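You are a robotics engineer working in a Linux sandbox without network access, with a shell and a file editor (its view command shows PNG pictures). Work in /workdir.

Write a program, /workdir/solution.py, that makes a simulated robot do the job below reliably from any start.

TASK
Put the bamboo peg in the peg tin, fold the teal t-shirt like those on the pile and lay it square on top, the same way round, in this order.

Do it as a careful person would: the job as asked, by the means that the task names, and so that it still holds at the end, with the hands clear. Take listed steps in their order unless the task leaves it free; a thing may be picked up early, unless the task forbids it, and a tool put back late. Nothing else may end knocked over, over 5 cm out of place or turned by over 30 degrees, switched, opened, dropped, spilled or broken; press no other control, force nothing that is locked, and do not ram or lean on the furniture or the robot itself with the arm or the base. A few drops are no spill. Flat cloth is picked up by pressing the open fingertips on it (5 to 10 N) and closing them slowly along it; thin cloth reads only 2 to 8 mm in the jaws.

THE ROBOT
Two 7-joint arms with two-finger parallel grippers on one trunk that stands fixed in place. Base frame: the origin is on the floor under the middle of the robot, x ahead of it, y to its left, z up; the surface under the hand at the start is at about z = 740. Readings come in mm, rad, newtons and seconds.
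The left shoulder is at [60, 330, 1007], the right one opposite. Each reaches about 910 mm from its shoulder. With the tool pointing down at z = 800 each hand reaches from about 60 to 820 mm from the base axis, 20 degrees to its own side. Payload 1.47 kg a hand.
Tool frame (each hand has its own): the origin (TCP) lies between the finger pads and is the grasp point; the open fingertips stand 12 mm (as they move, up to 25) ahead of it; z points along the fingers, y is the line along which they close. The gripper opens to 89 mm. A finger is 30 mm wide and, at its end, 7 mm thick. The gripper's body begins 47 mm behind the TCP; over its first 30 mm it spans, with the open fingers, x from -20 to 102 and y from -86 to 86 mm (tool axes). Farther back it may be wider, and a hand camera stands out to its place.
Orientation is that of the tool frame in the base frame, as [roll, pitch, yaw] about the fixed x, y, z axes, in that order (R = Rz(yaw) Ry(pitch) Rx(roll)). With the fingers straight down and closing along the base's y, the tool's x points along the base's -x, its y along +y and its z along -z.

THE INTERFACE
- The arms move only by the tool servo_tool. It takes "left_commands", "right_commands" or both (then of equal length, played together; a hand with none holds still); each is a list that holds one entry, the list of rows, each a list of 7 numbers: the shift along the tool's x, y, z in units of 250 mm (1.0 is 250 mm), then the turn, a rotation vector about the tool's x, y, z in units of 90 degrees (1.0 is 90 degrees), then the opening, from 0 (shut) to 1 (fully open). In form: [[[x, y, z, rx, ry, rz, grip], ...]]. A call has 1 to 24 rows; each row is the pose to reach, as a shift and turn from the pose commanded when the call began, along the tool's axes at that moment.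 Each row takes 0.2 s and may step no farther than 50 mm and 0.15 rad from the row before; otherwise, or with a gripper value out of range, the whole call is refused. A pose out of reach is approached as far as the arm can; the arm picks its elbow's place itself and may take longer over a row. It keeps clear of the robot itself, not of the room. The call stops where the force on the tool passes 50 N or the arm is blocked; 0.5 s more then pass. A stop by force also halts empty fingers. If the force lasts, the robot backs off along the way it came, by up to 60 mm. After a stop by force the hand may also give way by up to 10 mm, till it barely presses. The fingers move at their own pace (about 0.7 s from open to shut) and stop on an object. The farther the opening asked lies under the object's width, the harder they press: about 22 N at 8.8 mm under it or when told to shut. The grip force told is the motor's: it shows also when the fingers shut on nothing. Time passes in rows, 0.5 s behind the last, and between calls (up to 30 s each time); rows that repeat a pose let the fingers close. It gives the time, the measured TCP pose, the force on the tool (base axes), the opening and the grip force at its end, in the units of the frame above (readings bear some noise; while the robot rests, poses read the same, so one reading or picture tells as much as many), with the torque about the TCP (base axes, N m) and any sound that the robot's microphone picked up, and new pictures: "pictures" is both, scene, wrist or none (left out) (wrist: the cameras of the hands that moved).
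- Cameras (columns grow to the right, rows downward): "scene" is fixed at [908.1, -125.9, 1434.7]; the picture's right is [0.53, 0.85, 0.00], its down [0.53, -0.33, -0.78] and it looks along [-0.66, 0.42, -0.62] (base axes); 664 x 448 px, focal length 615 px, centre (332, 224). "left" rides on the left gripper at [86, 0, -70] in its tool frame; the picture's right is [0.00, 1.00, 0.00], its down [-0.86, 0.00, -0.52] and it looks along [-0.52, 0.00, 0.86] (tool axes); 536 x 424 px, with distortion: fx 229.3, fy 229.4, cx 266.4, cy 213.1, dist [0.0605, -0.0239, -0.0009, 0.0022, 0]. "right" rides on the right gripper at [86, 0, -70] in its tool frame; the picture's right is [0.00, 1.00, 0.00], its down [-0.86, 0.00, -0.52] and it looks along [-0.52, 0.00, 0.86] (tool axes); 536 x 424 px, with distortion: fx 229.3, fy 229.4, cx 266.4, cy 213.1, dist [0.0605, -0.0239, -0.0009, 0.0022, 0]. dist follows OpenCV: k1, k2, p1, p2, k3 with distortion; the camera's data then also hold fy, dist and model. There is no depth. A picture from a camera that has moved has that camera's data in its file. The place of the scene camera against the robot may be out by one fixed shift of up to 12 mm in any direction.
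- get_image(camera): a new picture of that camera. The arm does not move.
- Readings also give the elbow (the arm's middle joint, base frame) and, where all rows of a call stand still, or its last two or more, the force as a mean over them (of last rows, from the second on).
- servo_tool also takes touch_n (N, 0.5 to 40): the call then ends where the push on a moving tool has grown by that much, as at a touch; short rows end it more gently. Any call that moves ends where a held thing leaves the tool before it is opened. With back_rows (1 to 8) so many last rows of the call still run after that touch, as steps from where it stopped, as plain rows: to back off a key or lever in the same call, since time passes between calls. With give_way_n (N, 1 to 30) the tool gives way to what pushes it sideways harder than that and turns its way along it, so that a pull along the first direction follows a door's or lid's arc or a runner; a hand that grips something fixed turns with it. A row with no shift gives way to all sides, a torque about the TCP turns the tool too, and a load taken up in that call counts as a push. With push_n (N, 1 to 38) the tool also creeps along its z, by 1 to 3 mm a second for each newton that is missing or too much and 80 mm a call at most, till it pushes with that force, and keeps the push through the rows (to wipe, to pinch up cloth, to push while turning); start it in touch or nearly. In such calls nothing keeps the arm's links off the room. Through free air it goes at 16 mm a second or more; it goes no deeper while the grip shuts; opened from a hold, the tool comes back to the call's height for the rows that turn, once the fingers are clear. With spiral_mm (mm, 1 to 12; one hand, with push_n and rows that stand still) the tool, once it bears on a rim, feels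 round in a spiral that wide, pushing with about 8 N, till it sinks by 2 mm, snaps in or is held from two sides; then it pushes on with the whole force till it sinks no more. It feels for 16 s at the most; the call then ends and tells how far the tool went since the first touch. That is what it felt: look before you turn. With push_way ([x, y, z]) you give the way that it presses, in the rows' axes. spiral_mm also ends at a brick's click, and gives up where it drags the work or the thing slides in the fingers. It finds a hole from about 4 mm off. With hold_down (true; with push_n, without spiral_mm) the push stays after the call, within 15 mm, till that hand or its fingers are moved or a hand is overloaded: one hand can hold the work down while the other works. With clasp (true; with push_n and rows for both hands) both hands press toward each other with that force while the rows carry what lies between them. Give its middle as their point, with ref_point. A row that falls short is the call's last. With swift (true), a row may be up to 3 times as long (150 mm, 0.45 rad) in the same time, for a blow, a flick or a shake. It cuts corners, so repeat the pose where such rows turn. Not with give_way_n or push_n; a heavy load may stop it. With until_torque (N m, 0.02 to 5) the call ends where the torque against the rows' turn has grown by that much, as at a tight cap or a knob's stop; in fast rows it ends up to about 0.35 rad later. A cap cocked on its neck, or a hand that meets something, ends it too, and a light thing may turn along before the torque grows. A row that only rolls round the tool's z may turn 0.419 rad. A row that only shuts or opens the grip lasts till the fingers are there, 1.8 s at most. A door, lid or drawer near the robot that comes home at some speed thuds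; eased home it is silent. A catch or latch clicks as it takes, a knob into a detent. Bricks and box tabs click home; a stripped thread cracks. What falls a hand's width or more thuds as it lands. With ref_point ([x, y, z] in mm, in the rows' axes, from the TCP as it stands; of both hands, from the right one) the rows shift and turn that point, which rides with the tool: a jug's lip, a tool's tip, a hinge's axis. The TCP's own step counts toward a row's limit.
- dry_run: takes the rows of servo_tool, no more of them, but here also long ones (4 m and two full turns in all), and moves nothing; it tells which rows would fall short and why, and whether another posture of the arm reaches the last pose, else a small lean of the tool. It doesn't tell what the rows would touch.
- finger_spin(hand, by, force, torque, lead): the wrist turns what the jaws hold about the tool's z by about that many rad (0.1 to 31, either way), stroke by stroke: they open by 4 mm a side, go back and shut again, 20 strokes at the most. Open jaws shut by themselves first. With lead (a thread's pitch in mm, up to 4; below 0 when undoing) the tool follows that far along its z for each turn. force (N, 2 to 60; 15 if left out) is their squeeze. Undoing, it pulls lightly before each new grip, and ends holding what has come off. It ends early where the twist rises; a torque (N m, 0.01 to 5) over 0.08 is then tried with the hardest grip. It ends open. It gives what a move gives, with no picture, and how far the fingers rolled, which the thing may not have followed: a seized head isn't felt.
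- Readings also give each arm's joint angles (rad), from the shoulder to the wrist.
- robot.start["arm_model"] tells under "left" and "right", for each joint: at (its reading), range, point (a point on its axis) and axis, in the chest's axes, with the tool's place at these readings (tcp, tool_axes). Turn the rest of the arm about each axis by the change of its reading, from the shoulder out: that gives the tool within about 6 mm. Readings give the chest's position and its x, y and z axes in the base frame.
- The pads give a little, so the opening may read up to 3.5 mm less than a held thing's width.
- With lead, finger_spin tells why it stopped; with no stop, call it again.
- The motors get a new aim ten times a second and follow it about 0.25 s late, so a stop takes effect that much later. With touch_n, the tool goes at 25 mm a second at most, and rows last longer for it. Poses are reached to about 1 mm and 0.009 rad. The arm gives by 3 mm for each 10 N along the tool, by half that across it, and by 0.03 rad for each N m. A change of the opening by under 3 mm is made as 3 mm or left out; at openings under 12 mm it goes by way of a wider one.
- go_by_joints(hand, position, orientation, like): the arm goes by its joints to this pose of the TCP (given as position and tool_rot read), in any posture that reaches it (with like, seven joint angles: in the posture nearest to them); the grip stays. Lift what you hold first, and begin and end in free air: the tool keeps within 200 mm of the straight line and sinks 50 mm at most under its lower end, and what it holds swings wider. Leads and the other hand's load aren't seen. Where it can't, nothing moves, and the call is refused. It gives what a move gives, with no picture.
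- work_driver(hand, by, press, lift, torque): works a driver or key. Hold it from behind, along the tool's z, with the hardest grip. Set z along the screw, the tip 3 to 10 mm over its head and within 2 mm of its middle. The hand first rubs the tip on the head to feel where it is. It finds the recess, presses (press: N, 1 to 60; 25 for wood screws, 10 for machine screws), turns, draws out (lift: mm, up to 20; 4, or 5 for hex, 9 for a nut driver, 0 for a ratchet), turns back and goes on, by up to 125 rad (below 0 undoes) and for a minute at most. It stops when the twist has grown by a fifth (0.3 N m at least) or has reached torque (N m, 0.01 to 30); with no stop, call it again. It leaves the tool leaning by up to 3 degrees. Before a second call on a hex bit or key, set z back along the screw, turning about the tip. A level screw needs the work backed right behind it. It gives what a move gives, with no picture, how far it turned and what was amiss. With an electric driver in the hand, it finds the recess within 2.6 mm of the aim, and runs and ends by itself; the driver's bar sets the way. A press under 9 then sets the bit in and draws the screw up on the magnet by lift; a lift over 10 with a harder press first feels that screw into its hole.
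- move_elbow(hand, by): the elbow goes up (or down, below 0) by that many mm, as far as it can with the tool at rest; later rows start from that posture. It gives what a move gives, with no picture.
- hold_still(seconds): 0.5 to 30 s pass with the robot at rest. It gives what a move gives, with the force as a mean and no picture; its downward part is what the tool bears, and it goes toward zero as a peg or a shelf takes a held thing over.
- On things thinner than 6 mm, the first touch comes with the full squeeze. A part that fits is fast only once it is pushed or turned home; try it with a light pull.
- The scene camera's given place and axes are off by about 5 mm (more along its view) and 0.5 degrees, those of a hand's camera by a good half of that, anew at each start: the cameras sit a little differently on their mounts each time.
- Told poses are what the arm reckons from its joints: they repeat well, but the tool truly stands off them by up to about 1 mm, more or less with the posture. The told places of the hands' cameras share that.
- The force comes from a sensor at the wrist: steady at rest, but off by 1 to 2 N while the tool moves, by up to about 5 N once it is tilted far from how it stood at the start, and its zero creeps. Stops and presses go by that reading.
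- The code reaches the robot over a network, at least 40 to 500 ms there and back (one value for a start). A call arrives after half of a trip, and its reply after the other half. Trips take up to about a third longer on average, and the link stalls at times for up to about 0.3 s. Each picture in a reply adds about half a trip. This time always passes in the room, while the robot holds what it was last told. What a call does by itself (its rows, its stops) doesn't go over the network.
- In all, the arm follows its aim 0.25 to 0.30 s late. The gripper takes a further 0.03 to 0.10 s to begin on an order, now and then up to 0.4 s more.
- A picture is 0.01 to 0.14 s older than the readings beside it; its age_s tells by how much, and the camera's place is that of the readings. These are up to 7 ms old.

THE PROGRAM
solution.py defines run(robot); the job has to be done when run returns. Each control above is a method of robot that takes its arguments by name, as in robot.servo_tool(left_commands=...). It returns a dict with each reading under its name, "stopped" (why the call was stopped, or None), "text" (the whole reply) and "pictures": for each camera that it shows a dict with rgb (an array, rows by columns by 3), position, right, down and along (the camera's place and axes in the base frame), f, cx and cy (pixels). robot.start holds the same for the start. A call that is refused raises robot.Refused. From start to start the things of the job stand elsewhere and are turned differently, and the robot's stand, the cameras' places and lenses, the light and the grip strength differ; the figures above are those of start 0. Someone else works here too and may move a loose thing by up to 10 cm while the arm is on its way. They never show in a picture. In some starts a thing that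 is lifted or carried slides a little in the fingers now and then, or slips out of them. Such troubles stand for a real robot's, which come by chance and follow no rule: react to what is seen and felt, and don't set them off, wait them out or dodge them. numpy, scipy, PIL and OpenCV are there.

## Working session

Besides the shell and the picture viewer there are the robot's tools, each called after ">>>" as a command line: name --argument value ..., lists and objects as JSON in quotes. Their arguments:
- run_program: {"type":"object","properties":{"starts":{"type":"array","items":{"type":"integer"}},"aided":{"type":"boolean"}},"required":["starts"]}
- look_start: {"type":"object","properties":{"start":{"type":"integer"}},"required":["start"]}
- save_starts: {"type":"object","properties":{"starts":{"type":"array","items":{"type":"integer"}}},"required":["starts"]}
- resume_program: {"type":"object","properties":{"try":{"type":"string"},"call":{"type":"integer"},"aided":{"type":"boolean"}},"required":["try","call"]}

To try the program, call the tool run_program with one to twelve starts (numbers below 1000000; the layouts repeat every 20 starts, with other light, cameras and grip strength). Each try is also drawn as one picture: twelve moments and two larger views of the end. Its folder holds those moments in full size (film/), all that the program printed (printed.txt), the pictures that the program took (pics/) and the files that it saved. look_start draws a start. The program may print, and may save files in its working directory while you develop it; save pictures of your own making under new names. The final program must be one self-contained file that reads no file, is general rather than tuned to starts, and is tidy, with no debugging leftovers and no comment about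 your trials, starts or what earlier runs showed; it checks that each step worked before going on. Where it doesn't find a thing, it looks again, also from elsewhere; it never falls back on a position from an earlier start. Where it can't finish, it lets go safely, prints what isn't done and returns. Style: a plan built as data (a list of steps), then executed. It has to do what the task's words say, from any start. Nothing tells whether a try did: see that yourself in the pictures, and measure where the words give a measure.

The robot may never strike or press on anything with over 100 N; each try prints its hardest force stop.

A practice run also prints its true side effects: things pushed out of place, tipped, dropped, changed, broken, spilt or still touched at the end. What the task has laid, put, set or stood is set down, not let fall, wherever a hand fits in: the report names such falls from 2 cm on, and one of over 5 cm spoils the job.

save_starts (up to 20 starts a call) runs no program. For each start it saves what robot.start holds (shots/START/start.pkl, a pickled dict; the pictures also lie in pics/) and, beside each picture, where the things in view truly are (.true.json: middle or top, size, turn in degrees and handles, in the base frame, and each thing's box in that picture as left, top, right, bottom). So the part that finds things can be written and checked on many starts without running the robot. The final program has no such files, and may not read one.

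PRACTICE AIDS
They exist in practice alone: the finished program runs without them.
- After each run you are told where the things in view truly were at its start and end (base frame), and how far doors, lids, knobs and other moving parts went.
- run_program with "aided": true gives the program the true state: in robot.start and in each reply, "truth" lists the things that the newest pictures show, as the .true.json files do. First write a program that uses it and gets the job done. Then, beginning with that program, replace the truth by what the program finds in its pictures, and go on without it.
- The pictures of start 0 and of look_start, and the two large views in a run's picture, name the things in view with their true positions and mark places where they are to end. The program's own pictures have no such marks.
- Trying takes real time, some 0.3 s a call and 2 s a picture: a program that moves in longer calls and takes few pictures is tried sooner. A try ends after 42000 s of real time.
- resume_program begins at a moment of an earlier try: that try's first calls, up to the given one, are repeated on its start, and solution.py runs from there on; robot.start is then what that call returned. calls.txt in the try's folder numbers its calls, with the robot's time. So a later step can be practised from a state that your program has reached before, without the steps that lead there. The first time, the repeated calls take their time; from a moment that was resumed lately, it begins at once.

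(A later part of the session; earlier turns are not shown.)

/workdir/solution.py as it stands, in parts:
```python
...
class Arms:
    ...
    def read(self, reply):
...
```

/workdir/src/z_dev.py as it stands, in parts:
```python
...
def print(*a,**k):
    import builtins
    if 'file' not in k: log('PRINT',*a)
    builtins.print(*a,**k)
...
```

View /workdir/v/a.jpg

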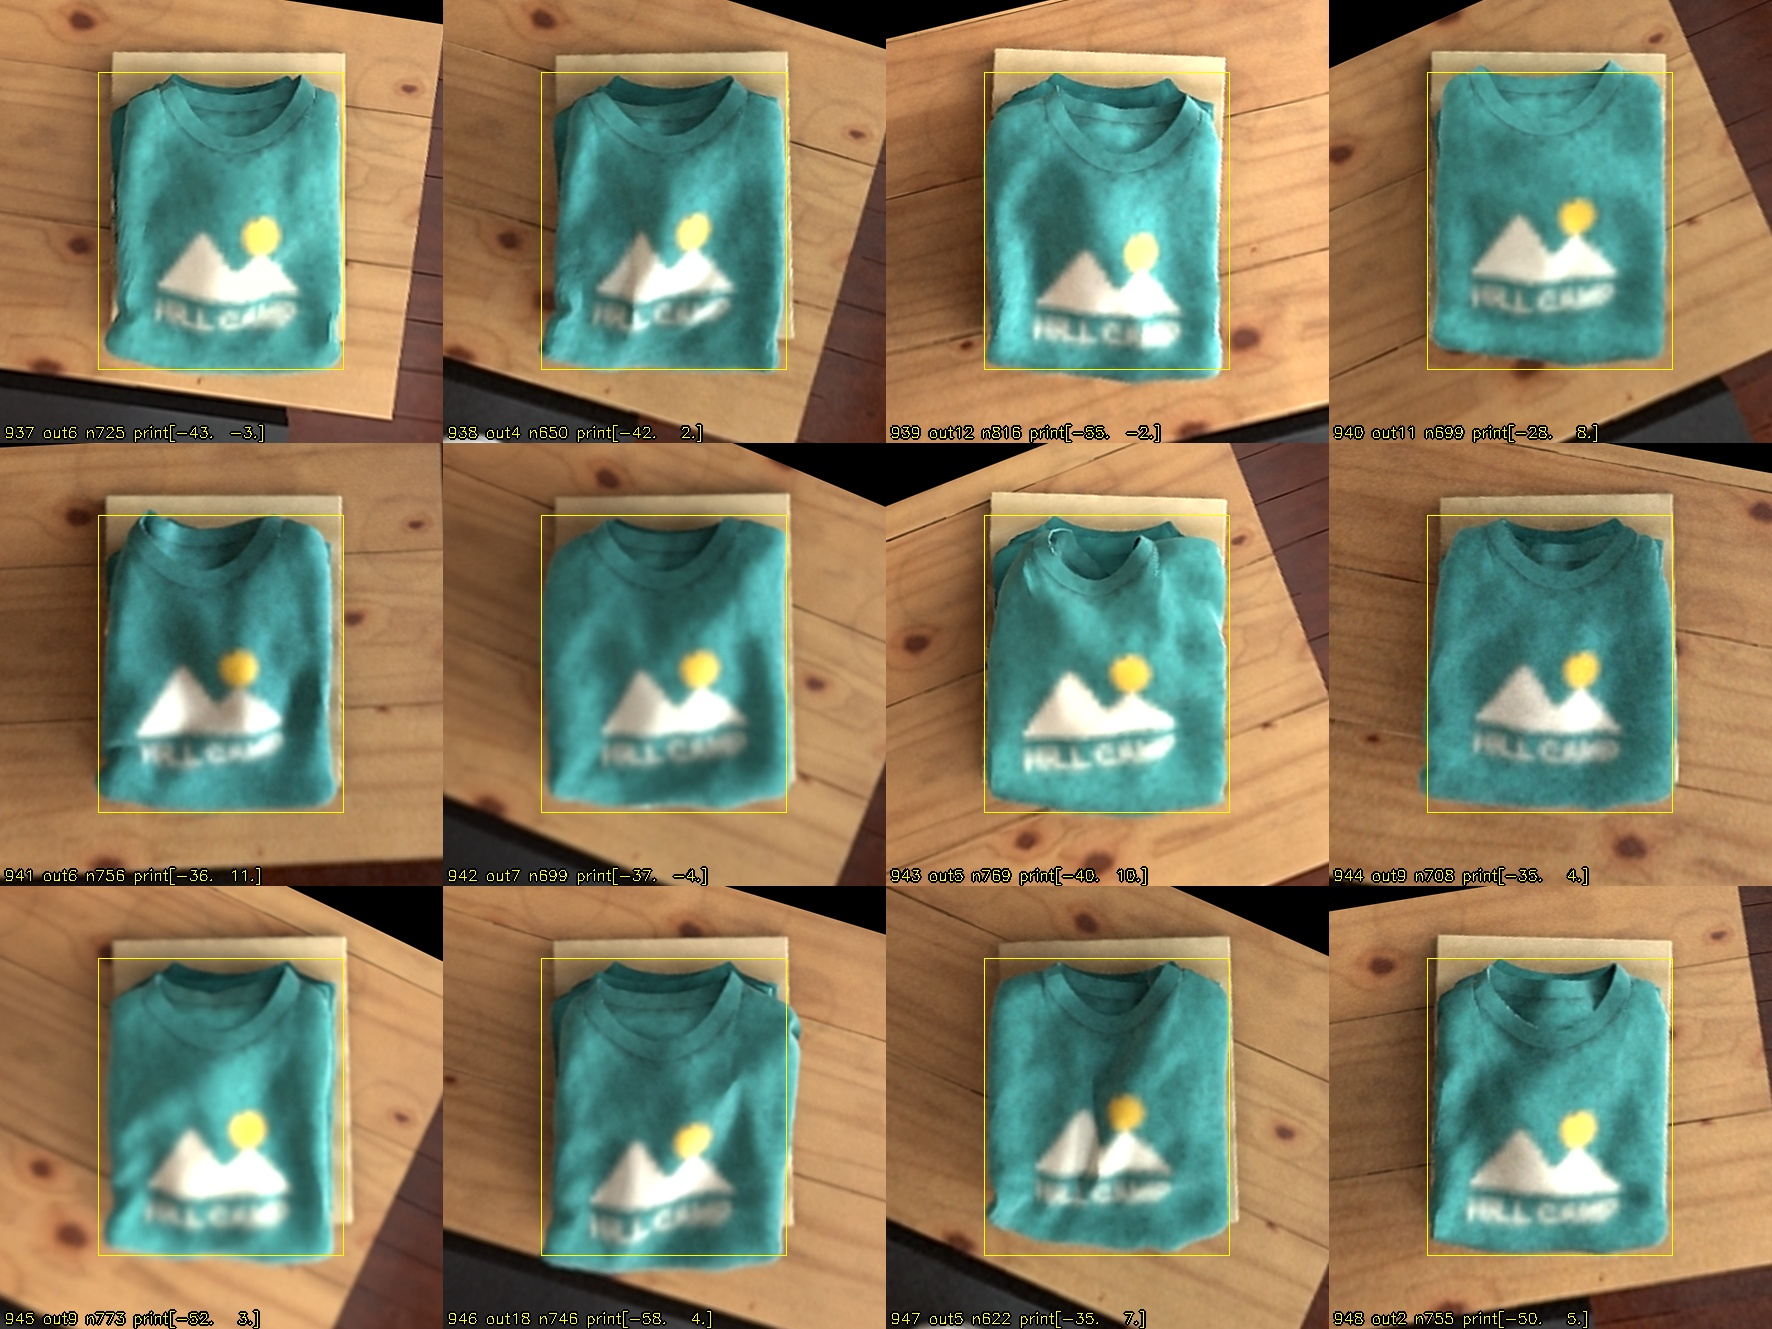

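View /workdir/runs/023_start943/film.png

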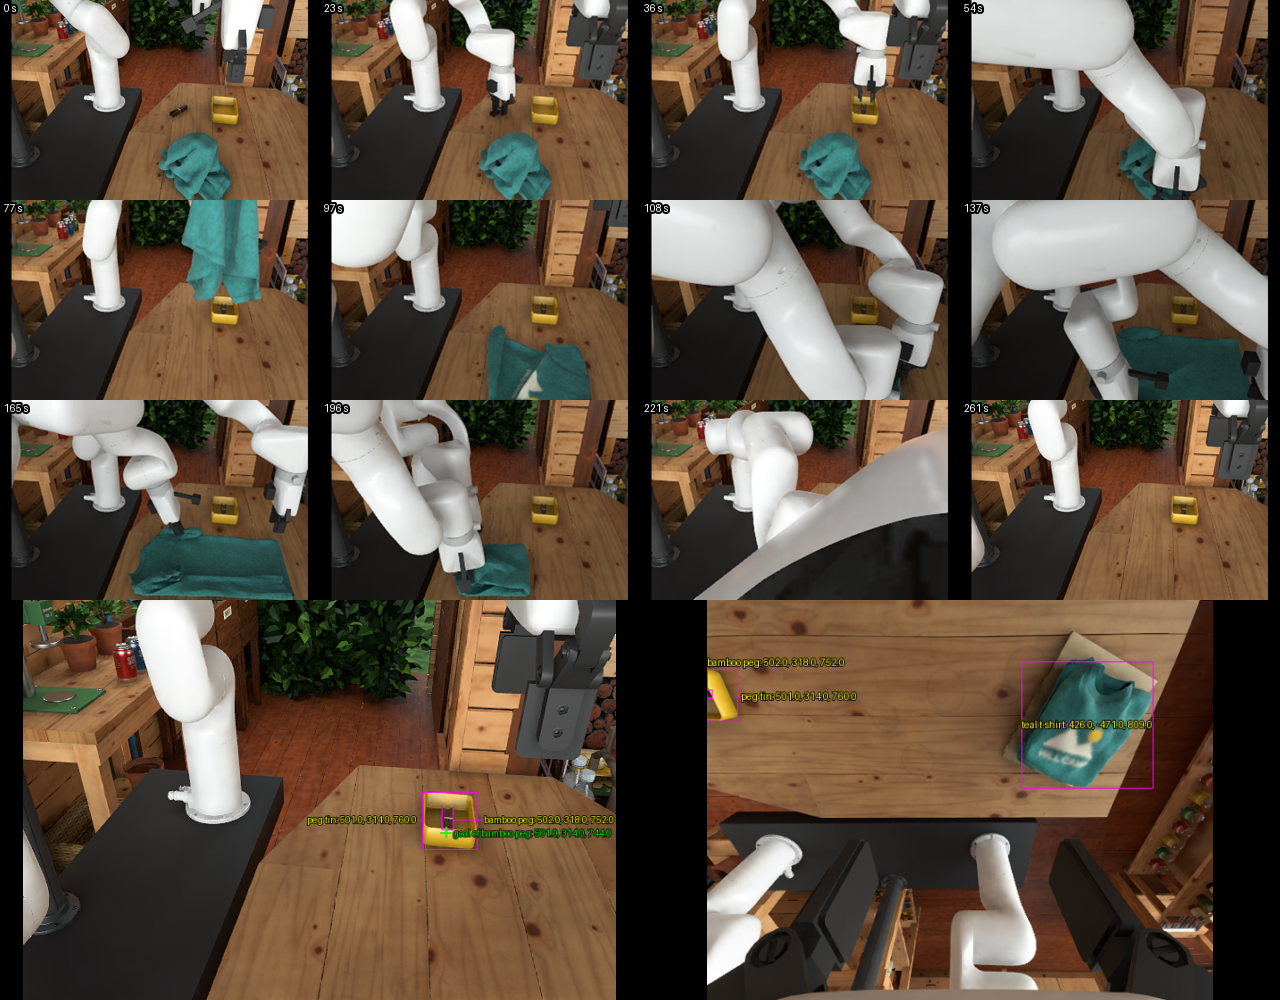

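View /workdir/runs/023_start944/film.png

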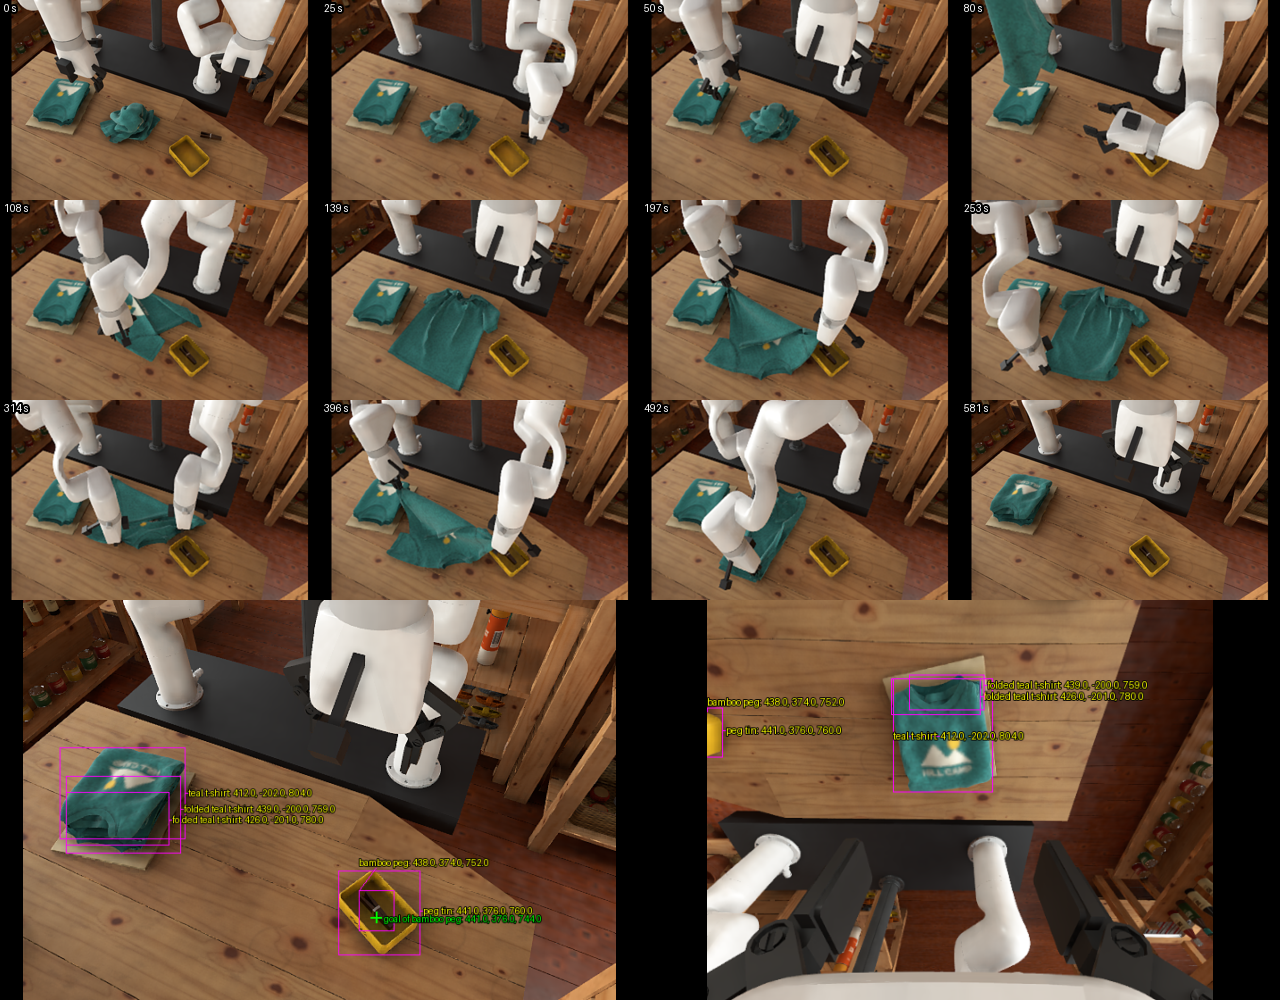

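```bash
cd /workdir && cmp solution.py runs/023_start948/solution.py && echo same as tried; grep -nE "open\(|truth|imwrite|pickle|note\(|print\(|#" solution.py | grep -v -- "-----"; python3 - <<'E'
import ast,re
s=open('/workdir/solution.py').read(); t=ast.parse(s)
names=[n.name for n in ast.walk(t) if isinstance(n,(ast.FunctionDef,ast.ClassDef))]+[x.id for n in t.body if isinstance(n,ast.Assign) for g in n.targets for x in ast.walk(g) if isinstance(x,ast.Name)]
print('unused:',[n for n in names if len(re.findall(r'\b'+n+r'\b',s))<2])
E
```

```text
same as tried
26:# The shirt laid down by a cuff and the opposite hem corner, from the middle of that diagonal:
27:# its outline and the spot of its collar, with the cuff in the right hand and in the left one.
39:CLEAR_ROWS = 238  # the fingers show below this row of a hand's picture
635:NIP = 0.45  # opening with which flat cloth is pinched
636:TAB = 19.0  # how far from the middle of that opening the cloth leaves the shut fingers
639:FOLD_LINE = (104.0, 86.0)  # its distance from the middle line at the collar and at the hem
650:        self.tin = self.pile = self.shirt = None  # spots
654:        self.way_down = []  # the way along which a held thing is set down
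655:        self.handle = None  # where to take the shirt up anew
878:        last_stretch = TABLE + TIN[2] + 32 if hand == "left" else 767  # the left hand may pass over the tin
1105:# After a setback the plan goes on at the step named third, or else tries the same step again.
1140:            print(f"Could not {step.name}: {trouble}")
1144:                print("Not done: " + "; ".join(step.name for step in PLAN[index:]))
unused: ['run']
```

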